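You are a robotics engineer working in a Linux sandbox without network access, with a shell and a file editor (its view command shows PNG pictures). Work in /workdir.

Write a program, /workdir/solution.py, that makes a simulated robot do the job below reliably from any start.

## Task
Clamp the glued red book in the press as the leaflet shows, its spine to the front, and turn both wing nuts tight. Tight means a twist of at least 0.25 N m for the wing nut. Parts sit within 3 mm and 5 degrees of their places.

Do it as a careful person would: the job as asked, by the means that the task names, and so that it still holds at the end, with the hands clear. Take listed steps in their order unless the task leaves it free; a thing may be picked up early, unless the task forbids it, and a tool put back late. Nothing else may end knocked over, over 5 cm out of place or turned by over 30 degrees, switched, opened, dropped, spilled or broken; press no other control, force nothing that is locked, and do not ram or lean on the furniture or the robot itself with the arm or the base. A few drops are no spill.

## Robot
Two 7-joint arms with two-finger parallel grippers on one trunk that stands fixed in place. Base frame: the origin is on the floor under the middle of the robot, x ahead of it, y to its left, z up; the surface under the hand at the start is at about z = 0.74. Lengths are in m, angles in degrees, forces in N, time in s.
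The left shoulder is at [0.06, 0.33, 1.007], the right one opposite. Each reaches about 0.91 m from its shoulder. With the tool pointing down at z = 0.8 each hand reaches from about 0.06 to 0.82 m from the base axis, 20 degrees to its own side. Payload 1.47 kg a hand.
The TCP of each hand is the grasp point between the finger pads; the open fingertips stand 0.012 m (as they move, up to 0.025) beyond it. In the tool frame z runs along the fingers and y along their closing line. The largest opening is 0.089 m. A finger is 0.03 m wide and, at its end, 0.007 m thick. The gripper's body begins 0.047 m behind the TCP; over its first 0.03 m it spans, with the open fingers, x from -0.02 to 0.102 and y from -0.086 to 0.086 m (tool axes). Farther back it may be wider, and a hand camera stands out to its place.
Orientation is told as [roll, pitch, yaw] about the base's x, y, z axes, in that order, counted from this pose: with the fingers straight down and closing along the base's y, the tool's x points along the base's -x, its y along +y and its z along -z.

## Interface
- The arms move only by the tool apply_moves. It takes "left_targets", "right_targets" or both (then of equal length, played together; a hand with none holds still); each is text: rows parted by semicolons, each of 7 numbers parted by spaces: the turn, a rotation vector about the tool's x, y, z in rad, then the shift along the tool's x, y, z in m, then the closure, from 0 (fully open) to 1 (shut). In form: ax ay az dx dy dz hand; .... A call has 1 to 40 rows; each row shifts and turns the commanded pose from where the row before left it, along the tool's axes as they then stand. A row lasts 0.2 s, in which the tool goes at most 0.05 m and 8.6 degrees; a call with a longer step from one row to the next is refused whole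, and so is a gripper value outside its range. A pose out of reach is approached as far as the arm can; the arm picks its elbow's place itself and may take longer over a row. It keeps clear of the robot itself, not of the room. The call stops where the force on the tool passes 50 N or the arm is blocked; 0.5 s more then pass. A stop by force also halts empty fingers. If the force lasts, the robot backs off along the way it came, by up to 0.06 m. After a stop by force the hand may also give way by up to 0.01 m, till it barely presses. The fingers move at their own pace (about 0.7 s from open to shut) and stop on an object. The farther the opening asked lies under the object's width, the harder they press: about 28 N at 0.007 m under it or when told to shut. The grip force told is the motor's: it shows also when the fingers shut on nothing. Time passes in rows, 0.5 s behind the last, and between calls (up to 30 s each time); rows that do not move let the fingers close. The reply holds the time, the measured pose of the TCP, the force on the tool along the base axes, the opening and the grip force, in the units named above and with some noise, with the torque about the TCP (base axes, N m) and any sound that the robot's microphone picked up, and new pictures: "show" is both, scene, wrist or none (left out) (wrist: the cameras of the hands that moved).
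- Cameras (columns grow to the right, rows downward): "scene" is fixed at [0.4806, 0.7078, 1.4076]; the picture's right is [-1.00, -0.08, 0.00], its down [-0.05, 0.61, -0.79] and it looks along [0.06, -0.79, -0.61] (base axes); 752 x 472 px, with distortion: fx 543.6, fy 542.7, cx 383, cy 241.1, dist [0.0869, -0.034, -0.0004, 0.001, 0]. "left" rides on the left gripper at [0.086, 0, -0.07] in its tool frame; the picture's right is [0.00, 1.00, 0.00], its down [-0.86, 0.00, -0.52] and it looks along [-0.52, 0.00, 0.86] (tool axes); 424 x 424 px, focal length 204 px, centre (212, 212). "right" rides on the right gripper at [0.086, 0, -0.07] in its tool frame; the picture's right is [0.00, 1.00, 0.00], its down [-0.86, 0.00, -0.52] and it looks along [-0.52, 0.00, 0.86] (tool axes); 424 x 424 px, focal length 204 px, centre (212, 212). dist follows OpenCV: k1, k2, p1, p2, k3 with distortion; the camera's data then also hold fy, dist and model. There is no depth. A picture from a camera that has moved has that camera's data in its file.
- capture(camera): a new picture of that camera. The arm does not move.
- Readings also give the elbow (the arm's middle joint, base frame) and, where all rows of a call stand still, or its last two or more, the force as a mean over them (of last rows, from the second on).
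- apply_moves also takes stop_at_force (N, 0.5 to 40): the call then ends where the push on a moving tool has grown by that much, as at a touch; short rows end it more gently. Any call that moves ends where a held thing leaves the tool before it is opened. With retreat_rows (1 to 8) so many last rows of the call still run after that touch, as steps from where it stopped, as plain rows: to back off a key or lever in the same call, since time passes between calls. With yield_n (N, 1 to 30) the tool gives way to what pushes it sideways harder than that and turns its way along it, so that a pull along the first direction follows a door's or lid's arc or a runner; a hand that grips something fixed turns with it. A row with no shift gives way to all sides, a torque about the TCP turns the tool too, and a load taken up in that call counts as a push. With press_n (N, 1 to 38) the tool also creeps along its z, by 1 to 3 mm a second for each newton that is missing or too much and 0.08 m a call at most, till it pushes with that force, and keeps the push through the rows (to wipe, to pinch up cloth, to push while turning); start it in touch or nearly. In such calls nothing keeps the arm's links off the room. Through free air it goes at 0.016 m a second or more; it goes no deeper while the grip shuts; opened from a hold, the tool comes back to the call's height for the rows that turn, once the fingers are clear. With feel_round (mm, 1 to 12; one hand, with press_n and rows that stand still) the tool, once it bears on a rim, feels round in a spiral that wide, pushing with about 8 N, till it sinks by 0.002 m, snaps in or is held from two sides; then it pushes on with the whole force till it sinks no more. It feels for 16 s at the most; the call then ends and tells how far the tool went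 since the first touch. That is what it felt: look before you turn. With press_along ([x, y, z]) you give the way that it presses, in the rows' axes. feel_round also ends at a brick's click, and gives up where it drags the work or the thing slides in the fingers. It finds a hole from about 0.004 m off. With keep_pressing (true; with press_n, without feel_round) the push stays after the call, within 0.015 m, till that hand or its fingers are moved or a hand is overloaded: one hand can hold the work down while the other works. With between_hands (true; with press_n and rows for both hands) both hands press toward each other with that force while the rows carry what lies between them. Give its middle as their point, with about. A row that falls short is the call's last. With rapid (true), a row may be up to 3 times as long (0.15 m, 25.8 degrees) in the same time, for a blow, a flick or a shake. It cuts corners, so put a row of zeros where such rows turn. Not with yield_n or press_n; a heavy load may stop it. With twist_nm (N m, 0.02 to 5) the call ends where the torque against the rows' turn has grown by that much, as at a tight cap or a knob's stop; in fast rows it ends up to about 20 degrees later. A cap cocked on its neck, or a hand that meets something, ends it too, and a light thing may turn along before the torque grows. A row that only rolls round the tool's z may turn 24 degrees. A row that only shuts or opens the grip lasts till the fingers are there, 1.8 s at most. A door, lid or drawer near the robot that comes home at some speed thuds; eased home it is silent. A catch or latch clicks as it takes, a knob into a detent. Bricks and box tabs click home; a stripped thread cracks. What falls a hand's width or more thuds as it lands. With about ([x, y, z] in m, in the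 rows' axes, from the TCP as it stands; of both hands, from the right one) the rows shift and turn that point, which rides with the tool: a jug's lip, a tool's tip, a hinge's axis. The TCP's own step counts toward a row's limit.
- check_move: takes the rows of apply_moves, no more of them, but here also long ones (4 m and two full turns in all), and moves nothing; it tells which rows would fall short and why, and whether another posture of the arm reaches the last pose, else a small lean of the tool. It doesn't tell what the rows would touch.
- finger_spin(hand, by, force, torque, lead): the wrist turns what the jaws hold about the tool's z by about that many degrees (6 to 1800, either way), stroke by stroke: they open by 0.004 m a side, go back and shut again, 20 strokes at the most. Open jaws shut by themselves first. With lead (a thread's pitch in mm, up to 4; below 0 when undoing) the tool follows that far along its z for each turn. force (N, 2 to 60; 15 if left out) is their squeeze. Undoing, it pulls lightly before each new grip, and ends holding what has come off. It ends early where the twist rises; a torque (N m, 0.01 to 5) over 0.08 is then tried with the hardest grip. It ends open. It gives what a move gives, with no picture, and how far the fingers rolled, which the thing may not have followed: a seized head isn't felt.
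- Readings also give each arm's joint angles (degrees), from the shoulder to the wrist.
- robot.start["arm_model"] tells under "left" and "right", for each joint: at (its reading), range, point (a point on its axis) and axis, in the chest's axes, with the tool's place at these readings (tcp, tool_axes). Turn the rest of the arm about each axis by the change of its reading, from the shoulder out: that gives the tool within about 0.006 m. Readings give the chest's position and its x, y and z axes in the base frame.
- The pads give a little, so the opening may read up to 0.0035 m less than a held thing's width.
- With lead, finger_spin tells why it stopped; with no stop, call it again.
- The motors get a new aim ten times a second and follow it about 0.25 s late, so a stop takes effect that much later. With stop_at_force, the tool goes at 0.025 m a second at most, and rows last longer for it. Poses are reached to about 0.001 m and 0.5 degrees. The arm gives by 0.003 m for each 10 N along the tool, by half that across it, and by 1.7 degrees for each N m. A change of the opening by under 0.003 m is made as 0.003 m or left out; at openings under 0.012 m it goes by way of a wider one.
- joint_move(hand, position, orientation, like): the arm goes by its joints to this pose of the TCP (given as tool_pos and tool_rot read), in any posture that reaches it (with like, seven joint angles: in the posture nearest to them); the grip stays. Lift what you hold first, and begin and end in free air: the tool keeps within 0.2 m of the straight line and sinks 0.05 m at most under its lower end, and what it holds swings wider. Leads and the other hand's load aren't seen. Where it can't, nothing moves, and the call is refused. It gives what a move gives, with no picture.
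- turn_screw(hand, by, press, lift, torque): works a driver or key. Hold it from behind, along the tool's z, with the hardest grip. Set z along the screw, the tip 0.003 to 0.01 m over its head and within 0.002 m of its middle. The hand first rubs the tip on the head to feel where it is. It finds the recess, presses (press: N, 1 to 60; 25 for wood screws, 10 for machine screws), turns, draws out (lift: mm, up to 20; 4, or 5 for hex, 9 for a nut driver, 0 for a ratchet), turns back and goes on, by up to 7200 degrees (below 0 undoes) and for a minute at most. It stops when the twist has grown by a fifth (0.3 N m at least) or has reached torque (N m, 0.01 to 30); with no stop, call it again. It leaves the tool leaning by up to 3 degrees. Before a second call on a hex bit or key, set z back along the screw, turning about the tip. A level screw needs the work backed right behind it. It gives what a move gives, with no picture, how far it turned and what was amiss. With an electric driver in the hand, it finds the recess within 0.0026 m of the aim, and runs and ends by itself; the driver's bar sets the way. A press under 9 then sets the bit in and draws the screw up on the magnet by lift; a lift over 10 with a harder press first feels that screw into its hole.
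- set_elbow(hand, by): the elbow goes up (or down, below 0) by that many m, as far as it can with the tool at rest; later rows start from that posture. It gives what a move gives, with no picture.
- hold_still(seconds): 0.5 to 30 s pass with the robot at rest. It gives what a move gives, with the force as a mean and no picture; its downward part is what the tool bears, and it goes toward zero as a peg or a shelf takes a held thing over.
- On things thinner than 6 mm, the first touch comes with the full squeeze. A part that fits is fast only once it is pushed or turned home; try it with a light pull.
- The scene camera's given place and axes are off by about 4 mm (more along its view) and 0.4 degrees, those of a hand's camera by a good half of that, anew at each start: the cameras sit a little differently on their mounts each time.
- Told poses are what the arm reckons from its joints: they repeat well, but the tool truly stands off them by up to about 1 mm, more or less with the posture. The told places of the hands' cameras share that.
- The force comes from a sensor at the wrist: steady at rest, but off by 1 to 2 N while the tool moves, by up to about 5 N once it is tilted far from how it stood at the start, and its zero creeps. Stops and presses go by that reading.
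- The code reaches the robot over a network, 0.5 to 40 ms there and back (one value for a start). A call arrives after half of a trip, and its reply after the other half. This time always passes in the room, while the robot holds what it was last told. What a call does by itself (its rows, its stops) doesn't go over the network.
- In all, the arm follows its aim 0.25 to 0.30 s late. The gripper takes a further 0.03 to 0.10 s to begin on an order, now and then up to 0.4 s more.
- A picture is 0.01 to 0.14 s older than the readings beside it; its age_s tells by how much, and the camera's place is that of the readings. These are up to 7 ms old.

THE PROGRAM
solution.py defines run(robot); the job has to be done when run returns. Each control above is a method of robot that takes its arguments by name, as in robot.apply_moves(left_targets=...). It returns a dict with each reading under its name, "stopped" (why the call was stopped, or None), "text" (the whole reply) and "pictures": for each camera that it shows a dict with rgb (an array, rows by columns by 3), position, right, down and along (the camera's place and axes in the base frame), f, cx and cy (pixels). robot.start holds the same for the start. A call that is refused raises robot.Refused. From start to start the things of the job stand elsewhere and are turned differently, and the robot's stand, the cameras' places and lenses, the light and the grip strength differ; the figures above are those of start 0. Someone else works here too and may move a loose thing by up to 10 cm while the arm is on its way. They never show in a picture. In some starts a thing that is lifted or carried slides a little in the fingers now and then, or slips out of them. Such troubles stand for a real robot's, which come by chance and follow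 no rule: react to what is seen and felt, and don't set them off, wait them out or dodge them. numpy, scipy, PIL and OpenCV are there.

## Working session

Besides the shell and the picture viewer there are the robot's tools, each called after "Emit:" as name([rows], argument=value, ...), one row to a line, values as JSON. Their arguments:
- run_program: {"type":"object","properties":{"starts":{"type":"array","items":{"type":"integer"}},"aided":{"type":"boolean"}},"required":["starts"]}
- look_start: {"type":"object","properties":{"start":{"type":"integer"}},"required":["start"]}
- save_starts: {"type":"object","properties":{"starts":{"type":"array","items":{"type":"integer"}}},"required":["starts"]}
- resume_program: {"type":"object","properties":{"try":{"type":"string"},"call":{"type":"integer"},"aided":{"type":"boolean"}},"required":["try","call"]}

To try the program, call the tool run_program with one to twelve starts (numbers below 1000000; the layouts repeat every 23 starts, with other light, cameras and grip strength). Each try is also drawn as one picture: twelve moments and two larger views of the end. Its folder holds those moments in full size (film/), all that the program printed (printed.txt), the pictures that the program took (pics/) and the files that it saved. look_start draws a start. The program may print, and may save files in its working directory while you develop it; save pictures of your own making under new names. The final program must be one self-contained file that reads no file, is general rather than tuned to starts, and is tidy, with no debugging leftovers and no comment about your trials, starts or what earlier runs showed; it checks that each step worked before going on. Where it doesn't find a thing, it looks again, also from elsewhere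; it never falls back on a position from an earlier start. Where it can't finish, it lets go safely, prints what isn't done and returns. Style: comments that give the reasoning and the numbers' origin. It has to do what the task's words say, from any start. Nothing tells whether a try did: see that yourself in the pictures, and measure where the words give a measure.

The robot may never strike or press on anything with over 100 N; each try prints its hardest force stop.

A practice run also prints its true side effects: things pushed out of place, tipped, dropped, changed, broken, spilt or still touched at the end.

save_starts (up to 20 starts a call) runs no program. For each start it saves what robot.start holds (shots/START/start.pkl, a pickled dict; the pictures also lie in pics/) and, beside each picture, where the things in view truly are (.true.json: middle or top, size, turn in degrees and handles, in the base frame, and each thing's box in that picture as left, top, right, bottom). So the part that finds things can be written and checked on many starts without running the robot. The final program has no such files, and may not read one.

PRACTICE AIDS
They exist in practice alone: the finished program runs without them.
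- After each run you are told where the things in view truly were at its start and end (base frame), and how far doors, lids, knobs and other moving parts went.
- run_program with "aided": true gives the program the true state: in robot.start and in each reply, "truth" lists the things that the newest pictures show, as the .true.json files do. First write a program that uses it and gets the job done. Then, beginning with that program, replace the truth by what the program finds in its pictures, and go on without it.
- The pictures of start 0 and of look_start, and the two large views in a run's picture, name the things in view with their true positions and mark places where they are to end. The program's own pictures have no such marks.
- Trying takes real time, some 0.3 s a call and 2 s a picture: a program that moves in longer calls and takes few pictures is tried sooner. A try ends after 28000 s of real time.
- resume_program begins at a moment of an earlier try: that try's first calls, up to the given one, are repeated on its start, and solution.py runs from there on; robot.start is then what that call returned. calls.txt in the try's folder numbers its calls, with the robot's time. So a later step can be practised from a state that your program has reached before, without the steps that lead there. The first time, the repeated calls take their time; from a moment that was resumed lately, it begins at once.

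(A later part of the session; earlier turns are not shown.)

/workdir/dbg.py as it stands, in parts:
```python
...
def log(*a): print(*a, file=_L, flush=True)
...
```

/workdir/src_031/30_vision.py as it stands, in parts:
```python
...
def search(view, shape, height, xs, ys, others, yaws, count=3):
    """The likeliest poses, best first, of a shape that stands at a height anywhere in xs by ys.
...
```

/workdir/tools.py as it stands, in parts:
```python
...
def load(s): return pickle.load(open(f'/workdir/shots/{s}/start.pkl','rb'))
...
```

```bash
cd /workdir; cat src/60_job.py
```

```text
# ---------------------------------------------------------------------------- taking and placing

def pinch(width, corner, lean, toward):
    """The tool, camera on top, with the lowest corners of its fingers either side of a point."""
    axes = tool_axes(toward + 180, lean, toward)
    return pose(corner - axes @ (-HALF_FINGER, 0, tip_beyond(width)), axes)


def angle_between(A, B):
    return np.linalg.norm(twist_of(inv(A) @ B)[3:])


class Fitter(Bench):
    """Takes parts up and sets them down by sight and touch."""

    def holding(self, hand, part, T, grip, reach=REACH - 2):
        """The tool's pose for a part at T. Out of reach, a long part is pitched about its length."""
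        return hand.eased(T @ grip, T[:3, 3], T[:3, 1] if part.shape.radius > 40 else None, reach)

    def plan(self, hand, part, width, grips, over, seat, pitch):
        """The best grip that can be taken where the part lies and brought to its seat, and an opening."""
        yaws = range(0, 360, 10 if part.shape is WASHER else 180)
        options = []
        for grip, cost in grips:
            there = self.holding(hand, part, over, grip)
            pitched = angle_between(there, over @ grip)
            for yaw in yaws if pitched <= pitch else ():
                lying = part.T @ pose(axes=turn(Z, yaw))
                here = self.holding(hand, part, lying, grip)
                skew, wound = angle_between(here, lying @ grip), abs(hand.wind(here) - 180)
                if skew <= 15 and wound < 140:
                    options += [(cost + 2 * pitched + 3 * skew + wound / 40 + 60 / play, grip, lying, here,
                                 shifted(there, (seat - over)[:3, 3]), width + play) for play in (24, 10)]
        for _, grip, lying, here, there, opening in sorted(options, key=lambda o: o[0]):
            # The fingers come within 1.5 mm of what the part rests on, so the check is made a little higher.
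            here, there = shifted(here, Z * 4), shifted(there, Z * 4)
            if self.clear(here, opening, 3.5) and self.clear(here, width, 2, [part]) and self.clear(there, width + 10, 2, [part]):
                part.T = lying
                return grip, opening
        raise Trouble(f'the {part.name} lies where the hand cannot take it')

    def take(self, hand, part, width, plan):
        """Look at the part from above, go down round it, look again, and grip it."""
        shape = part.shape
        for _ in range(5):
            if part.T is None:
                self.find(part)
            if part.shape is not shape:
                raise Trouble(f'the {part.name} has fallen over')
            grip, opening = plan()
            planned = part.T

            def stayed():
                return (self.follow(part, hand.look()) and np.linalg.norm(part.place - planned[:3, 3]) < 5 and
                        angle_between(part.T, planned) < 12)

            self.travel(hand, shifted(self.holding(hand, part, part.T, grip), Z * 60), opening)
            if not stayed():
                continue
            goal = self.holding(hand, part, part.T, grip)
            if hand.move(goal, 5, stop_at_force=7):
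                # A touch this late is only the mat under the fingertips.
                if hand.T[2, 3] > goal[2, 3] + 2.5:
                    continue
                hand.move(shifted(hand.T, Z * 1.5))
            if not stayed():
                continue
            goal = self.holding(hand, part, part.T, grip)
            if np.linalg.norm((goal - hand.T)[:2, 3]) > 1.2:
                hand.settle(shifted(goal, Z * (hand.aim[2, 3] - goal[2, 3])), 1)
            hand.grip(0)
            if abs(hand.width - width) < 4:
                return self.hold(hand, part, grip)
            hand.grip(opening)
        raise Trouble(f'the {part.name} could not be gripped')

    def hold(self, hand, part, grip):
        """The pads centre a part and square it; the other ways it stays as it lay."""
        off = twist_of(inv(hand.T) @ part.T @ grip) * (1, 0, 1, 0, 1, 0)
        hand.load, hand.hold, hand.gripped = part, pose_of(off) @ inv(grip), hand.width
        self.origin = part.T

    def watch_load(self, hand):
        """See the press and the load in one picture, so that the camera's errors cancel."""
        view, part = hand.look(), hand.load
        self.watch_press(view)
        # It may have slid between the pads, or swivelled about their closing line.
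        guesses = [hand.T @ pose(axes=turn(Y, swivel)) @ hand.hold @ pose(-Z * slide)
                   for swivel in (0, -8, 8, -16, 16) for slide in (0, 4, 8, 12)]
        # Less of a load shows than of a part on the bench, and its sides only edge on.
        if self.best_fit(view, part, guesses, IN_FINGERS) < 0.75 * SEEN:
            part.T = guesses[0]
            raise Trouble(f'the {part.name} is not where it should be in the fingers')
        hand.hold = inv(hand.T) @ part.T

    def present(self, hand, seat, within):
        """Carry the load to a pose in the bed's frame, and trim it by sight."""
        def goal():
            return self.holding(hand, hand.load, self.bed.T @ seat, inv(hand.hold))

        self.travel(hand, goal())
        for _ in range(3):
            self.watch_load(hand)
            off = np.linalg.norm((goal() - hand.T)[:3, 3])
            hand.settle(goal(), within)
            if off < 4:
                break

    def lower(self, hand, height, force=4):
        """Lower the load till it bears, at most to a little under a height; gives the height reached."""
        hand.feel(shifted(hand.aim, Z * (height - 3 - self.on_bed(hand.load.T)[2, 3])), force)
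        return self.on_bed(hand.load.T)[2, 3]

    def let_go(self, hand, rise=45):
        hand.load = None
        hand.grip(hand.width + 12)
        hand.move(shifted(hand.aim, Z * rise))

    def inspect(self, hand, part, seat, within=2.5):
        """See that a part sits at a place, by default well within the 3 mm and 5 degrees allowed."""
        view, part.T = hand.look(), self.bed.T @ seat
        self.watch_press(view)
        part.T = self.bed.T @ seat
        # A nut may have turned by any amount, and the turn of a round part is of no account.
        guesses = [part.T @ pose(axes=turn(Z, yaw)) for yaw in (range(0, 180, 20) if part.shape is NUT else [0])]
        share = self.best_fit(view, part, guesses, ON_ROD if part.shape is NUT else self.resting(part))
        off = twist_of(inv(seat) @ self.on_bed(part.T))
        if share < SEEN:
            part.T = None
            raise Trouble(f'the {part.name} is not seen at its place')
        if np.linalg.norm(off[:3]) > within or part.shape not in (WASHER, NUT) and np.linalg.norm(off[3:]) > 1.2 * within:
            raise Trouble(f'the {part.name} is off its place')

    def confirm(self, hand, part, seat):
        self.seats.pop(part, None)
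        self.inspect(hand, part, seat)
        self.seats[part] = self.on_bed(part.T)

    def bring_long(self, part, width, height, seat, lift, pitch):
        """Take fence, board or bar from its own end of the bench and hold it over its seat."""
        hand = self.hand_for(part)
        if not hand.load:
            grips = [(pinch(width, np.array([0, hand.sign * (offset + 15 * np.cos(np.radians(2 * lean))), height]),
                            lean, -hand.sign * 90), offset / 8 + abs(lean - 30) / 4)
                     for lean in (30, 38, 45, 20, 10) for offset in (0, 20, 40, 60) if offset < part.shape.high[1] / 2]
            self.take(hand, part, width, lambda: self.plan(hand, part, width, grips, self.bed.T @ shifted(seat, Z * lift),
                                                           self.bed.T @ seat, pitch))
        self.present(hand, shifted(seat, Z * lift), 0.35 if part is self.bar else 0.7)
        return hand

    def bring_round(self, part, width, height, side, seat_height):
        """Take a washer or nut and hold it over a rod."""
        hand = self.hand_for(part)
        heading = hand.azimuth(self.bed.T @ pose((0, side * ROD_Y, 0))) - bearing(self.bed.T[:3, 0])
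        over = pose((0, side * ROD_Y, ROD_TOP + 4), turn(Z, heading - 90))
        if not hand.load:
            grips = [(pinch(width, Z * height, lean, 90), abs(lean - 40) / 4) for lean in (40, 45, 50, 55, 35)]
            self.take(hand, part, width, lambda: self.plan(hand, part, width, grips, self.bed.T @ over,
                                                           self.bed.T @ shifted(over, Z * (seat_height - ROD_TOP - 4)), 0.1))
        # Right over the rod it would hide the rod, so it is looked at a little short of there.
        self.present(hand, over @ pose((0, -35, 10)), 1)
        goal = self.holding(hand, part, self.bed.T @ over, inv(hand.hold))
        hand.move(shifted(goal, Z * 10))
        if hand.feel(goal, 4):
            raise Trouble(f'the {part.name} hangs lower than it seemed to')
        hand.settle(goal, 0.35)
        return hand, over


# ---------------------------------------------------------------------------- the leaflet's steps

# Asked is 0.25 N m. This leaves room for the sensor's error, and is far from what strips a thread.
TIGHT = 0.45
MISHAPS = 8


class Job(Fitter):

    def __init__(self, robot):
        super().__init__(robot)
        self.down, self.tight = set(), False

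    def to_do(self):
        """The steps that are not done, in the leaflet's order."""
        steps = [('fence in its slot', self.fit_fence, self.fence in self.seats),
                 ('book on the bed', self.lay_book, self.book in self.seats),
                 ('pressing board on the book', self.lay_board, self.board in self.seats),
                 ('cross bar on the rods', self.fit_bar, self.bar in self.seats)]
        for what, step, parts, done in (('washer on its rod', self.fit_washer, self.washers, self.seats),
                                        ('wing nut on its rod', self.start_nut, self.nuts, self.seats),
                                        ('wing nut run down', self.run_down, self.nuts, self.down)):
            steps += [(f'{side} {what}', functools.partial(step, i), parts[i] in done) for i, side in enumerate(('left', 'right'))]
        steps.append(('wing nuts tight', self.tighten, self.tight))
        return [(name, step) for name, step, done in steps if not done]

    def raise_fence(self):
        """A lying fence offers only its edges. Laid to jut out over the bed's front, it offers its faces."""
        fence, jutting = self.fence, pose((BED_FRONT + 4.5, 0, BED_TOP))
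        hand = self.bring_long(fence, 32, 1.5, jutting, 8, 8)
        self.lower(hand, BED_TOP)
        self.let_go(hand)
        self.inspect(hand, fence, jutting)
        # The fingers slope by 20 degrees to keep the knuckles off the mat, and tip the fence up as they shut.
        tipped = fence.T @ turned(pose((16, 0, 4), turn(Y, -90)), (16, 0, 0), Y, 20)
        grip = pinch(8, Z * 23, 25, -90)
        self.travel(hand, tipped @ shifted(grip, Z * 35), 38)
        if hand.move(tipped @ grip, 4, stop_at_force=5):
            raise Trouble('the fingers did not get round the fence')
        hand.grip(0)
        if abs(hand.width - 8) > 4:
            raise Trouble('the fingers did not get the fence by its faces')
        fence.shape, fence.T = FENCE, tipped
        self.hold(hand, fence, grip)

    def fit_fence(self):
        if self.fence.shape is LYING_FENCE:
            self.raise_fence()
        seat = pose((SLOT_X, 0, SLOT_FLOOR))
        hand = self.bring_long(self.fence, 8, 15, seat, 12 + 6, 10)
        if self.lower(hand, SLOT_FLOOR) > BED_TOP - 3:
            raise Trouble('the fence missed its slot')
        self.let_go(hand)
        self.confirm(hand, self.fence, seat)

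    def lay_book(self):
        """Fore edge down on the bed, spine on the lower finger, finger out; then a push toward the fence."""
        hand, book = self.left, self.book
        seat = pose((FENCE_FACE, 0, BED_TOP + 12), turn(Y, -90))
        grip = pinch(24, Z * 86, 25, -90)

        def fingertip(opening, x, z):
            """The tool with the foremost corner of its lower pad at a place in the bed's frame."""
            axes = (tilted @ grip)[:3, :3]
            corner = (-HALF_FINGER, -opening / 2 * np.sign(axes[2, 1]), tip_beyond(opening))
            return bed @ pose((x, 0, z) - axes @ corner, axes)

        bed = self.bed.T
        for slope in (20, 25, 30, 35, 40):
            tilted = turned(shifted(seat, X * (30 - FENCE_FACE)), (30, 0, BED_TOP), Y, slope)
            low = BED_TOP - 3 - 13 * np.tan(np.radians(slope))
            if all(self.clear(fingertip(50, x, low), 50, 3, [book]) for x in (-62, -75, -90)):
                break
        else:
            raise Trouble('there is no room for the hand in front of the press')

        if hand.load or angle_between(book.T, self.bed.T @ seat) > 45:
            if not hand.load:
                self.take(hand, book, 24, lambda: (grip, 48))
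            self.present(hand, shifted(tilted, Z * 10), 0.7)
            self.lower(hand, tilted[2, 3], 3)
            bed, hand.load, book.T = self.bed.T, None, self.bed.T @ seat
            hand.grip(34)
            hand.move(fingertip(50, -62, low), 3, opening=50)
            hand.move(fingertip(50, -90, low))
            hand.move(fingertip(0, -90, BED_TOP + 12), opening=0)
        else:
            self.travel(hand, fingertip(0, -90, BED_TOP + 12), 0)

        # The fence is loose in its slot and tips at a touch too light to feel. So the first push
        # stays short by more than the arm can err, and a look from above tells what is missing.
        spine = FENCE_FACE - BOOK_WIDE - 2
        for _ in range(4):
            hand.feel(fingertip(0, spine, BED_TOP + 12), 6)
            hand.move(shifted(hand.aim, X * -15))
            self.travel(hand, self.bed.T @ pose((10, 30, 160), tool_axes(90, 30, -90)), FULL_OPEN)
            self.inspect(hand, book, seat, 8)
            gap = FENCE_FACE - at(self.on_bed(book.T), [(0, -60, 0), (0, 60, 0)])[:, 0].max()
            if gap < 1.3:
                return self.confirm(hand, book, seat)
            spine += gap - 0.5
            self.travel(hand, fingertip(0, -90, BED_TOP + 12), 0)
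        raise Trouble('the book does not go up to the fence')

    def lay_board(self):
        seat = pose((0.5, 0, BOOK_TOP))
        hand = self.bring_long(self.board, 35.5, 12, seat, 8, 8)
        self.lower(hand, BOOK_TOP)
        self.let_go(hand)
        self.confirm(hand, self.board, seat)

    def fit_bar(self):
        seat = pose((0, 0, BOARD_TOP))
        hand = self.bring_long(self.bar, 38, 3, seat, ROD_TOP + 4 - BOARD_TOP, 2)
        self.lower(hand, BOARD_TOP)
        self.let_go(hand)
        self.confirm(hand, self.bar, seat)

    def fit_washer(self, index):
        washer, side = self.washers[index], SIDES[index]
        hand, over = self.bring_round(washer, 30, -5.5, side, BAR_TOP + 5.5)
        self.lower(hand, BAR_TOP + 5.5, 3)
        if at(self.on_bed(hand.T), (-HALF_FINGER, 0, tip_beyond(30)))[2] > BAR_TOP + 2.5:
            raise Trouble('the washer missed its rod')
        self.let_go(hand, 25)
        self.confirm(hand, washer, shifted(over, Z * (BAR_TOP - over[2, 3])))

    def start_nut(self, index):
        nut, side = self.nuts[index], SIDES[index]
        self.down.discard(nut)
        hand, over = self.bring_round(nut, 20.8, 1.5, side, ROD_TOP - 1.2)
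        self.lower(hand, ROD_TOP - 1.2, 3)
        if not hand.feel(shifted(hand.aim, Z * 4), 3):
            raise Trouble('the nut did not catch the thread')
        self.let_go(hand, 35)
        self.confirm(hand, nut, shifted(over, Z * (ROD_TOP - 1.2 - over[2, 3])))

    # Turning the nuts

    def over_nut(self, hand, nut, spin, width, gap):
        """The tool upright round a nut, or leant just enough to reach it, its tips a gap over the washer's side."""
        middle = at(nut.T, Z * 10)
        axes = hand.eased(pose(middle + Z * 18, tool_axes(spin)), middle, reach=REACH - 2)[:3, :3]
        dip = 17 * np.linalg.norm(axes[:2, 2])
        return pose(middle + axes[:, 2] * (10 - gap - dip - tip_beyond(width)), axes)

    def hand_at(self, nut):
        """The hand that is out already, if it reaches the nut upright; else the nearer one."""
        T = pose(nut.place + Z * 30, DOWN)
        return min(self.hands, key=lambda hand: max(hand.stretch(T), REACH - 2) - 0.01 * (hand in self.out))

    def screw(self, nut, degrees):
        """Book-keeping: a nut has been turned clockwise."""
        self.seats[nut] = self.seats[nut] @ pose(-Z * PITCH * degrees / 360, turn(Z, -degrees))
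        nut.T = self.bed.T @ self.seats[nut]

    def watch_nut(self, hand, nut):
        """Go over a nut and see how its wings stand and how far down it is."""
        above = self.over_nut(hand, nut, hand.azimuth(nut.T) + 180, 66, 40)
        self.travel(hand, above, 66)
        self.confirm(hand, nut, self.seats[nut])

    @staticmethod
    def straddle(hand, T):
        hand.play(hand.line(hand.aim, shifted(T, Z * 35)))
        if hand.move(T, 5, stop_at_force=7):
            raise Trouble('the fingers met something beside a nut')

    def run_down(self, index):
        nut = self.nuts[index]
        hand = self.hand_at(nut)
        self.watch_nut(hand, nut)
        left = (self.seats[nut][2, 3] - WASHER_TOP - 0.5) / PITCH * 360
        end = hand.azimuth(nut.T) + 180 - 95
        first = True
        while left > 5:
            start = end + 110 + wrap(bearing(nut.T[:3, 1]) - 27 - end - 110, 180)
            degrees = min(start - end - 10, left)
            T = self.over_nut(hand, nut, start, 28, 5)
            if first:
                self.straddle(hand, T)
            else:
                hand.roll(-(start - spin))
            first = False
            hand.grip(28)
            met = hand.roll(degrees + 10, PITCH * degrees / 360, twist_nm=0.3)
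            hand.grip(66)
            spin = start - degrees - 10
            self.screw(nut, degrees)
            left -= degrees
            if met:
                break
        self.down.add(nut)

    def twist_nut(self, nut):
        """Tighten a nut in short strokes with the fingers shut on its hub; gives how far it turned."""
        hand = self.hand_at(nut)
        self.watch_nut(hand, nut)
        middle, total = hand.azimuth(nut.T) + 180, 0
        for stroke in range(12):
            spin = middle + 35 + wrap(bearing(nut.T[:3, 1]) - 15 - middle - 35, 180)
            T = turned(self.over_nut(hand, nut, spin - 35, 20.8, 3), nut.place, Z, 35)
            if stroke == 0:
                self.straddle(hand, T)
            else:
                hand.play(hand.line(hand.aim, T))
            hand.settle(T, 0.5)
            slack = hand.torque[2]
            hand.grip(0)
            if abs(hand.width - 20.8) > 4:
                raise Trouble('the fingers did not close on the hub of a nut')
            begun = hand.T

            def wound(degrees):
                return hand.eased(shifted(turned(begun, nut.place, Z, -degrees), -Z * PITCH * degrees / 360))

            hand.play([wound(a) for a in range(3, 73, 3)], twist_nm=0.3)
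            # A stop takes the load off the hand, so the twist is built up anew in small steps and read at rest.
            for degrees in np.arange(angle_between(begun, hand.T) + 1, 77, 1.5):
                hand.play([wound(degrees)] * 3)
                if abs(hand.torque[2] - slack) > TIGHT:
                    break
            tight = abs(hand.torque[2] - slack) > TIGHT
            degrees = max(0, angle_between(begun, hand.T) - 9)
            hand.grip(66)
            self.screw(nut, degrees)
            total += degrees
            if tight:
                return total
        raise Trouble('a wing nut does not get tight')

    def tighten(self):
        """In turn, since the bar rocks on the batten, until one is still tight after the other's turn."""
        for n, nut in zip(range(8), itertools.cycle(self.nuts[::-1])):
            if self.twist_nut(nut) < 25 and n > 1:
                self.tight = True
                return
        raise Trouble('the wing nuts do not stay tight')

    # When things go wrong

    def back_off(self):
        """Lift a load clear; an empty hand opens and draws back the way its fingers point."""
        for hand in self.out:
            with self.trying():
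                if not hand.load:
                    hand.grip(max(hand.opening, hand.width + 12))
                hand.move(shifted(hand.aim, 30 * (Z if hand.load else -hand.aim[:3, 2])), 5)

    @contextlib.contextmanager
    def trying(self):
        try:
            yield
        except (Trouble, self.robot.Refused) as trouble:
            print(f'Mishap: {trouble}')

    def work(self):
        """Do the first step that isn't done, over and over; each step begins by looking."""
        for _ in range(MISHAPS):
            with self.trying():
                if self.bed.T is None:
                    self.survey()
                while self.to_do():
                    for part in self.parts:
                        if part.T is None:
                            self.find(part)
                    self.to_do()[0][1]()
                return
            self.back_off()

    def leave(self):
        """Put back what is still in hand, and take the hands away."""
        for hand in list(self.out):
            if hand.load:
                with self.trying():
                    self.travel(hand, self.holding(hand, hand.load, shifted(self.origin, Z * 35), inv(hand.hold)))
                    self.lower(hand, self.on_bed(self.origin)[2, 3])
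                    self.let_go(hand)
            with self.trying():
                self.park(hand)


def run(robot):
    job = Job(robot)
    job.work()
    job.leave()
    missing = [name for name, _ in job.to_do()]
    print('Not done: ' + ', '.join(missing) if missing else 'The book is clamped and both wing nuts are tight.')
```

```bash
cd /workdir; cat dbg.py; cat short.py; cat lg.sh tr.sh res.sh; cat kin.py
```

```text
# ======== DEBUG (not part of the final program)
import sys, traceback, time, pickle
np.set_printoptions(suppress=True, precision=1, linewidth=200)
_L = open('log.txt', 'w'); _S = dict(n=0, job=None, truth={}, t=0)
def log(*a): print(*a, file=_L, flush=True)
def _where(skip=2):
    out = []; f = sys._getframe(skip)
    while f and f.f_code.co_name != 'run':
        if not f.f_code.co_name.startswith(('_', '<')): out.append(f.f_code.co_name)
        f = f.f_back
    return '/'.join(out[::-1])
class _Robot:
    def __init__(s, r): s.r = r; s.start = r.start; s.Refused = r.Refused
    def __getattr__(s, name):
        def call(**k):
            _S['n'] += 1
            r = getattr(s.r, name)(**k)
            if r.get('truth'): _S['truth'] = r['truth']
            if name in ('apply_moves', 'joint_move'):
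                side = k.get('hand') or ('left' if 'left_targets' in k else 'right'); job = _S['job']
                p = np.array(r[side + '_tool_pos']) * 1000 - (job.kit.place if job and job.kit.T is not None else 0)
                extra = [l[:170] for l in r['text'].split('\n') if l and not l.startswith(('time_s', 'left_', 'right_', 'chest', 'left joints allow', 'right joints allow'))]
                log(f"{_S['n']:3d} {r['time_s']:5.0f}s {_where()[-42:]:42s} {side[0]} {p} w{r[side+'_gripper_width']*1000:.1f} F{np.array(r[side+'_force'])} Tz{r[side+'_wrist_torque'][2]:.2f} q{np.array(r[side+'_joint angles']).round().astype(int)}", *extra)
            return r
        return call
_init = Bench.__init__
def _i(s, r): _S['job'] = s; _init(s, r)
Bench.__init__ = _i
_look = Hand.look
def _lk(s):
    v = _look(s); v.n = _S['n']; v.truth = _S['truth']; return v
Hand.look = _lk
_vi = View.__init__
def _v(s, p, h): _vi(s, p, h); s.raw = p['rgb']; s.n = 0; s.truth = []
View.__init__ = _v
_NAMES = {'fence': 'fence strip', 'book': 'glued book', 'bed': 'book press bed'}
def _overlay(v, things, name):
    k = 2; im = cv2.resize(v.raw, None, fx=k, fy=k, interpolation=cv2.INTER_CUBIC)
    for t in things:
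        i, _ = v.edges_of(t, things)
        for u in v.project(at(t.T, t.shape.points[i])): cv2.circle(im, tuple(((u + .5) * k - .5).round().astype(int)), 1, (0, 255, 0), -1)
    cv2.imwrite(name, im[::-1, ::-1, ::-1], [cv2.IMWRITE_JPEG_QUALITY, 88])
_fit = fit
def fit(views, free, others, reaches=(6, 4, 2.5, 2), hands=()):
    before = [t.T for t in free]; r = _fit(views, free, others, reaches, hands); w = _where(); job = _S['job']
    if 'spot' not in w and 'best_fit' not in w and job.bed.T is not None: _logfit(views, free, others, before, r, w)
    return r
_bf = Bench.best_fit
def _b(s, view, part, guesses, spread):
    def best_fit(): return _bf(s, view, part, guesses, spread)
    r = best_fit(); _logfit([view], [part], s.things(), [guesses[0]], [r], _where()); return r
Bench.best_fit = _b
def _logfit(views, free, others, before, r, w):
    job = _S['job']
    if 1:
        for t, T0, sh in zip(free, before, r):
            mid = at(t.T, t.shape.middle); tr = [u for u in views[0].truth or [] if u['name'] == _NAMES.get(t.name, t.name)]
            u = min(tr, key=lambda u: np.linalg.norm(np.array(u['centre']) * 1000 - mid), default=None)
            log(f"    fit@{views[0].n} {w[-24:]} {t.name} share {sh:.2f} moved {twist_of(inv(T0) @ t.T)} onbed {twist_of(inv(job.bed.T) @ t.T)}",
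                f"est-true {mid - np.array(u['centre']) * 1000} tilt {u.get('tilt')} yaw {u.get('yaw')}" if u else '')
        if len(views) == 1 and 'watch_press' not in w: _overlay(views[0], list({*free, *others}), f'o{views[0].n:03d}.jpg')
_ti = Trouble.__init__
def _t(s, *a): _ti(s, *a); log('!!! TROUBLE', _where(), *a)
Trouble.__init__ = _t
_todo = Job.to_do
def _td(s):
    idx = lambda p: s.parts.index(p)
    st = dict(T=[t.T for t in (s.kit, s.bed, *s.parts)], seats={idx(p): T for p, T in s.seats.items()}, out=[h.side for h in s.out], down=[idx(p) for p in s.down], lying=s.fence.shape is LYING_FENCE,
              hands=[dict(mount=h.mount, base=h.base, aim=h.aim, opening=h.opening, hold=h.hold, gripped=h.gripped, load=h.load and idx(h.load)) for h in s.hands])
    r = _todo(s)
    if _S.get('last') != _S['n']:
        _S['last'] = _S['n']; pickle.dump(st, open(f"s{_S['n']:03d}.pkl", 'wb')); log('=== STEP', _S['n'], r[0][0] if r else 'end')
    return r
Job.to_do = _td
def _restore(s):
    st = pickle.loads(_STATE)
    for t, T in zip((s.kit, s.bed, *s.parts), st['T']): t.T = T
    s.seats = {s.parts[i]: T for i, T in st['seats'].items()}; s.out = {h for h in s.hands if h.side in st['out']}; s.down = {s.parts[i] for i in st['down']}
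    if st.get('lying'): s.fence.shape = LYING_FENCE
    for h, d in zip(s.hands, st['hands']):
        h.__dict__.update(d); h.load = None if d['load'] is None else s.parts[d['load']]
        h.rest(); _S['n'] = _N + (h.sign < 0) + 1
_run = run
def run(robot):
    t0 = time.process_time()
    try: _run(_Robot(robot))
    except Exception: log(traceback.format_exc()); print(traceback.format_exc()[-500:])
    log('cpu', time.process_time() - t0)
# stats only: stop once the nuts are started
_td2 = Job.to_do
Job.to_do = lambda s: [x for x in _td2(s) if 'run down' not in x[0] and 'tight' not in x[0]]
MISHAPS = 5
#!/bin/bash
# lg.sh RUN [from-pattern] [n]
sed -n "/${2:-fit_fence}/,\$p" runs/$1*/log.txt | sed 's/; the commanded pose now.*//; s/(left hand): //; s/(right hand): //; s/the force on the tool changed by as much as was asked/FORCE/; s/\/move\/play//; s/\/play//; s/  */ /g' | cut -c1-${W:-260} | head -${3:-200}
#!/bin/bash
# tr.sh RUN [before] [after] [max] : the log round the first troubles
grep -m${4:-1} -B${2:-4} -A${3:-0} TROUBLE runs/$1*/log.txt | sed 's/; the commanded pose.*//; s/(left hand): //; s/(right hand): //; s/the force on the tool changed by as much as was asked/FORCE/; s/\/move\/play//; s/\/play//; s/  */ /g' | cut -c1-${W:-230}
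#!/bin/bash
# res.sh RUN CALL : build a solution that goes on from that saved step
cd /workdir; ./build.sh dbg.py
python3 - <<P >> solution.py
import glob
b=open(glob.glob('runs/$1*/s%03d.pkl'%$2)[0],'rb').read()
print('_STATE =',repr(b));print('_N = $2');print('Job.survey = _restore')
P
import numpy as np, tools
from scipy.spatial.transform import Rotation as Ro
S=tools.load(1)
def fk(side,q):
    m=S['arm_model'][side]; R=np.array(m['tool_axes']).T; p=np.array(m['tcp'])
    for i in range(6,-1,-1):
        r=Ro.from_rotvec(np.radians(q[i]-m['at'][i])*np.array(m['axis'][i])).as_matrix(); c=np.array(m['point'][i])
        p=c+r@(p-c); R=r@R
    return (p+[0,0,1.007])*1000,R
def ik(side,p,R,q):
    q=np.array(q,float)
    def e(q):
        a,B=fk(side,q); return np.r_[(p-a)/3,Ro.from_matrix(R@B.T).as_rotvec(degrees=True)]
    for _ in range(200):
        e0=e(q); J=np.array([(e0-e(q+d*.01))/.01 for d in np.eye(7)]).T
        d=J.T@np.linalg.solve(J@J.T+.01*np.eye(6),e0); q+=d*min(1,10/abs(d).max())
        if abs(e0).max()<.01: break
    return q
if __name__=='__main__':
    np.set_printoptions(suppress=True,precision=0)
    q0=np.array([59.4,26.7,-65.3,105.1,-123,-32,134.2]); p,R=fk('right',[59.0,53.5,-57.9,66.2,-105.5,-42.4,136.1])
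    for like in ([50,10,-15,110,0,50,-1],[59,27,-65,110,0,50,-1]):
        q1=ik('right',p,R,like); print(q1,[fk('right',q0+(q1-q0)*s)[0]-(fk('right',q0)[0]*(1-s)+p*s) for s in (.25,.5,.75)])
```

View /workdir/start0/pics/000_scene.png

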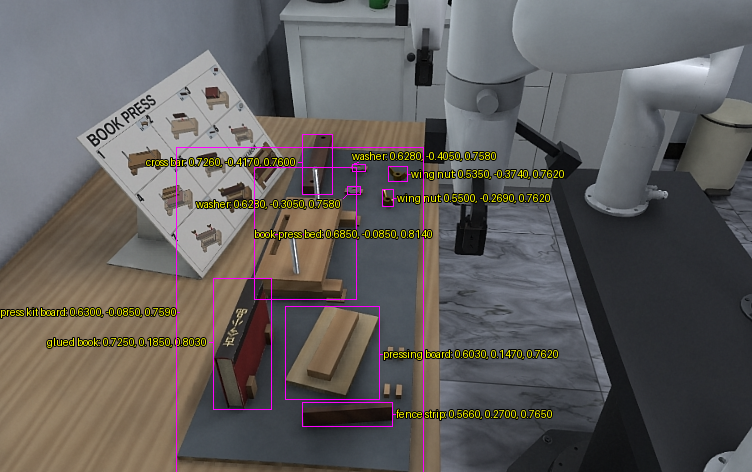

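```bash
cd /workdir; python3 - <<'E'
import glob,re,numpy as np
for f in sorted(glob.glob('runs/03[12]*/log.txt')):
    out=[];step=None;best={}
    for l in open(f):
        if l.startswith('=== STEP'): step=' '.join(l.split()[3:6])
        m=re.search(r'q\[([^\]]*)\]',l)
        if m and step:
            q=np.array(m.group(1).split(),int); k=step+(':take' if 'take' in l[:56] else '')
            b=best.setdefault(k,[999,0]); b[0]=min(b[0],q[5]); b[1]=max(b[1],abs(q[4]))
    print(f[5:18],'; '.join(f'{k} {v}' for k,v in best.items() if v[0]<15 or v[1]>85).replace('np.int64',''))
E
grep -h TROUBLE runs/03[12]*/log.txt | cut -c1-170 | sort | uniq -c | sort -rn | head -20; python3 -c "
import tools;S=tools.load(1);print(S['arm_model']['right'])"
```

```text
031_start0/lo fence in its:take [(9), (121)]; book on the [(-49), (16)]; left washer on:take [(-27), (22)]; left washer on [(3), (34)]; right washer on:take [(-28), (28)]; right washer on [(0), (48)]; left wing nut:take [(9), (116)]; left wing nut [(6), (45)]; right wing nut [(1), (46)]
031_start26/l book on the [(-72), (22)]; left washer on:take [(-22), (31)]; left washer on [(6), (21)]; right washer on:take [(-33), (61)]; right washer on [(4), (35)]; left wing nut:take [(12), (119)]; left wing nut [(13), (35)]; right wing nut:take [(29), (98)]; right wing nut [(7), (54)]
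031_start40/l book on the [(24), (167)]; left washer on:take [(-31), (41)]; left washer on [(3), (31)]; right washer on:take [(-36), (42)]; right washer on [(2), (41)]; left wing nut:take [(10), (66)]; left wing nut [(10), (51)]; right wing nut [(2), (45)]
031_start5/lo fence in its [(-72), (35)]; book on the [(-77), (23)]; left washer on:take [(-23), (29)]; left washer on [(5), (23)]; right washer on:take [(-27), (35)]; right washer on [(4), (35)]; left wing nut:take [(14), (74)]; left wing nut [(13), (52)]; right wing nut:take [(10), (122)]; right wing nut [(5), (34)]
031_start61/l book on the [(-73), (19)]; left washer on:take [(-32), (66)]; left washer on [(5), (31)]; right washer on:take [(-28), (34)]; right washer on [(3), (44)]; left wing nut:take [(14), (54)]; left wing nut [(14), (49)]; right wing nut:take [(9), (55)]; right wing nut [(5), (51)]
031_start7/lo 
032_start102/ book on the [(-61), (29)]; left washer on:take [(-37), (43)]; left washer on [(4), (43)]; right washer on:take [(-33), (42)]; right washer on [(-6), (21)]; left wing nut:take [(4), (75)]; left wing nut [(3), (46)]; right wing nut:take [(14), (58)]; right wing nut [(-6), (40)]
032_start104/ book on the [(-66), (24)]; left washer on:take [(-2), (137)]; left washer on [(-67), (123)]
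032_start106/ book on the [(-65), (15)]; left washer on:take [(-32), (62)]; left washer on [(4), (34)]; right washer on:take [(-27), (29)]; right washer on [(2), (42)]; left wing nut:take [(10), (128)]; left wing nut [(11), (40)]; right wing nut:take [(22), (109)]; right wing nut [(3), (47)]
032_start108/ fence in its:take [(4), (34)]; book on the [(-56), (12)]; left washer on:take [(-27), (27)]; left washer on [(3), (36)]; right washer on:take [(-28), (30)]; right washer on [(0), (38)]; left wing nut:take [(3), (154)]; left wing nut [(4), (39)]; right wing nut:take [(18), (103)]; right wing nut [(2), (52)]
032_start110/ book on the [(-67), (22)]; left washer on:take [(-25), (76)]; left washer on [(11), (40)]; right washer on:take [(-28), (79)]; right washer on [(8), (36)]; left wing nut:take [(1), (144)]; left wing nut [(6), (42)]; right wing nut [(9), (42)]
032_start113/ book on the [(-62), (29)]; left washer on:take [(-25), (67)]; left washer on [(9), (40)]; right washer on:take [(-26), (58)]; right washer on [(5), (34)]; left wing nut:take [(-24), (50)]; left wing nut [(13), (35)]; right wing nut [(6), (40)]
032_start121/ book on the [(-50), (16)]; left washer on:take [(-28), (24)]; left washer on [(3), (35)]; right washer on:take [(-29), (41)]; right washer on [(0), (48)]; left wing nut:take [(9), (99)]; left wing nut [(15), (94)]
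032_start123/ fence in its:take [(-2), (137)]; book on the [(-84), (31)]; pressing board on:take [(-13), (30)]; left washer on:take [(-30), (38)]; left washer on [(3), (30)]; right washer on:take [(-36), (46)]; right washer on [(2), (39)]; left wing nut:take [(7), (142)]; left wing nut [(10), (43)]; right wing nut [(2), (50)]
032_start126/ book on the [(-73), (19)]; left washer on:take [(-31), (65)]; left washer on [(6), (29)]; right washer on:take [(-28), (31)]; right washer on [(3), (44)]; left wing nut:take [(13), (62)]; left wing nut [(14), (48)]; right wing nut [(5), (44)]
032_start128/ book on the [(-66), (15)]; left washer on:take [(-34), (63)]; left washer on [(4), (36)]; right washer on:take [(-29), (30)]; right washer on [(1), (41)]; left wing nut:take [(10), (117)]; left wing nut [(11), (46)]; right wing nut [(3), (40)]
032_start134/ book on the [(-74), (18)]; left washer on:take [(-29), (59)]; left washer on [(5), (31)]; right washer on:take [(-27), (27)]; right washer on [(3), (45)]; left wing nut:take [(4), (152)]; left wing nut [(6), (41)]; right wing nut [(5), (45)]
032_start137/ book on the [(-72), (17)]; left washer on:take [(-27), (28)]; left washer on [(3), (31)]; right washer on:take [(-31), (68)]; right washer on [(5), (43)]; left wing nut:take [(14), (112)]; left wing nut [(14), (48)]; right wing nut:take [(-30), (27)]; right wing nut [(3), (44)]
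      7 !!! TROUBLE work/lay_book/take the book could not be gripped
      4 !!! TROUBLE work/fit_washer/bring_round/present/travel/cross/swing/play/arrive the right arm did not get where it should
      4 !!! TROUBLE work/back_off/move/play/arrive the right arm did not get where it should
      3 !!! TROUBLE work/start_nut/bring_round/take the wing nut could not be gripped
      2 !!! TROUBLE work/lay_board/bring_long/present/travel/cross/move/play/arrive the pressing board slipped out of the fingers
      2 !!! TROUBLE work/fit_fence the fence missed its slot
      1 !!! TROUBLE work/start_nut/bring_round/take/find the wing nut is nowhere to be seen
      1 !!! TROUBLE work/start_nut/bring_round/present/travel/cross/move/play/arrive the wing nut slipped out of the fingers
      1 !!! TROUBLE work/lay_book/present/travel/cross/swing/arrive the book slipped out of the fingers
      1 !!! TROUBLE work/lay_book/present/travel/cross/move/play/arrive the book slipped out of the fingers
      1 !!! TROUBLE work/fit_washer the washer missed its rod
      1 !!! TROUBLE work/fit_fence/bring_long/present/travel/cross/move/play/arrive the fence slipped out of the fingers
      1 !!! TROUBLE work/fit_bar/bring_long/present/travel/cross/move/play/arrive the cross bar slipped out of the fingers
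{'at': [82.96, -21.82, -50.13, 119.54, -17.13, 75.55, -140.64], 'range': [[-175.0, 175.0], [-116.0, 118.0], [-175.0, 175.0], [-3.0, 181.0], [-175.0, 175.0], [-95.0, 178.0], [-175.0, 175.0]], 'point': [[0.06, -0.33, 0.0], [0.06, -0.33, 0.0], [0.0467, -0.4381, 0.272], [0.0905, -0.412, 0.2845], [0.3757, -0.2076, 0.2704], [0.3757, -0.2076, 0.2704], [0.4344, -0.1595, 0.1734]], 'axis': [[0.0, 0.0, 1.0], [-0.9925, 0.1225, 0.0], [-0.0455, -0.3689, 0.9283], [-0.5489, 0.7857, 0.2853], [0.7486, 0.614, -0.2504], [-0.6341, 0.7732, 0.0002], [-0.0008, -0.0004, -1.0]], 'slides': [False, False, False, False, False, False, False], 'tcp': [0.4343, -0.1595, 0.0236], 'tool_axes': [[-1.0, 0.0, 0.0008], [0.0, 1.0, -0.0004], [-0.0008, -0.0004, -1.0]]}
```

```bash
cd /workdir; ls runs/032_start104 | head -20; cat runs/032_start104/printed.txt | head -30; grep -c spot runs/03[12]*/log.txt; grep -h "stayed/follow" runs/03[12]*/log.txt | awk '{print $3,$4,$5,$6,$7,$8,$9,$10,$11,$12}' | awk '{for(i=1;i<=NF;i++) if($i=="share" && $(i+1)<0.6) print}' | head -20
```

```text
calls.txt
film
film.png
log.txt
o040.jpg
o043.jpg
o049.jpg
o055.jpg
o060.jpg
o063.jpg
o075.jpg
o078.jpg
o084.jpg
o097.jpg
o107.jpg
o109.jpg
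o114.jpg
o117.jpg
o123.jpg
o129.jpg
Mishap: the book slipped out of the fingers
Mishap: the right arm did not get where it should
Mishap: the right arm did not get where it should
Mishap: the right arm did not get where it should
Mishap: the right arm did not get where it should
Mishap: the right arm did not get where it should
Mishap: the right arm did not get where it should
Mishap: the right arm did not get where it should
Mishap: the right arm did not get where it should
Not done: left washer on its rod, right washer on its rod, left wing nut on its rod, right wing nut on its rod
runs/031_start0/log.txt:0
runs/031_start26/log.txt:0
runs/031_start40/log.txt:0
runs/031_start5/log.txt:0
runs/031_start61/log.txt:0
runs/031_start7/log.txt:0
runs/032_start102/log.txt:0
runs/032_start104/log.txt:0
runs/032_start106/log.txt:0
runs/032_start108/log.txt:0
runs/032_start110/log.txt:0
runs/032_start113/log.txt:0
runs/032_start121/log.txt:0
runs/032_start123/log.txt:0
runs/032_start126/log.txt:0
runs/032_start128/log.txt:0
runs/032_start134/log.txt:0
runs/032_start137/log.txt:0
book share 0.37 moved [-0.2 1.2 -0. -0. -0. -0.1]
book share 0.27 moved [ 2.3 -2.4 -0. 0. 0.
book share 0.38 moved [-0.2 0. -0. -0. -0. 0.
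book share 0.36 moved [ 3.5 2.6 -0. -0. -0.
book share 0.27 moved [ 1.3 0. -0. -0. 0.
book share 0.24 moved [ 1.8 3.8 0. -0. -0.
book share 0.33 moved [ 2.3 -0.9 -0. -0. -0.
book share 0.29 moved [ 1.6 1.3 -0. -0. 0.
book share 0.27 moved [ 2.1 7.9 0. -0. 0.
book share 0.35 moved [-0.1 0.4 -0. -0. 0. -0.1]
book share 0.26 moved [1.4 7. 0. 0. 0. 1.2]
book share 0.23 moved [ 2. 4.6 -0. -0. -0.
book share 0.31 moved [ 2.1 -0.9 -0. -0. -0.
book share 0.31 moved [-0.2 0.6 -0. -0. -0. 0.1]
book share 0.32 moved [ 2.1 -0.2 -0. -0. -0.
book share 0.33 moved [-0.2 0.9 -0. -0. -0. -0.1]
book share 0.37 moved [-0.1 0.4 -0. -0. -0. -0.
book share 0.31 moved [ 2.5 -0.6 -0. -0. -0.
book share 0.35 moved [-0.1 0.1 -0. -0. 0. -0.1]
book share 0.32 moved [ 1.7 -0.4 -0. -0. 0.
```

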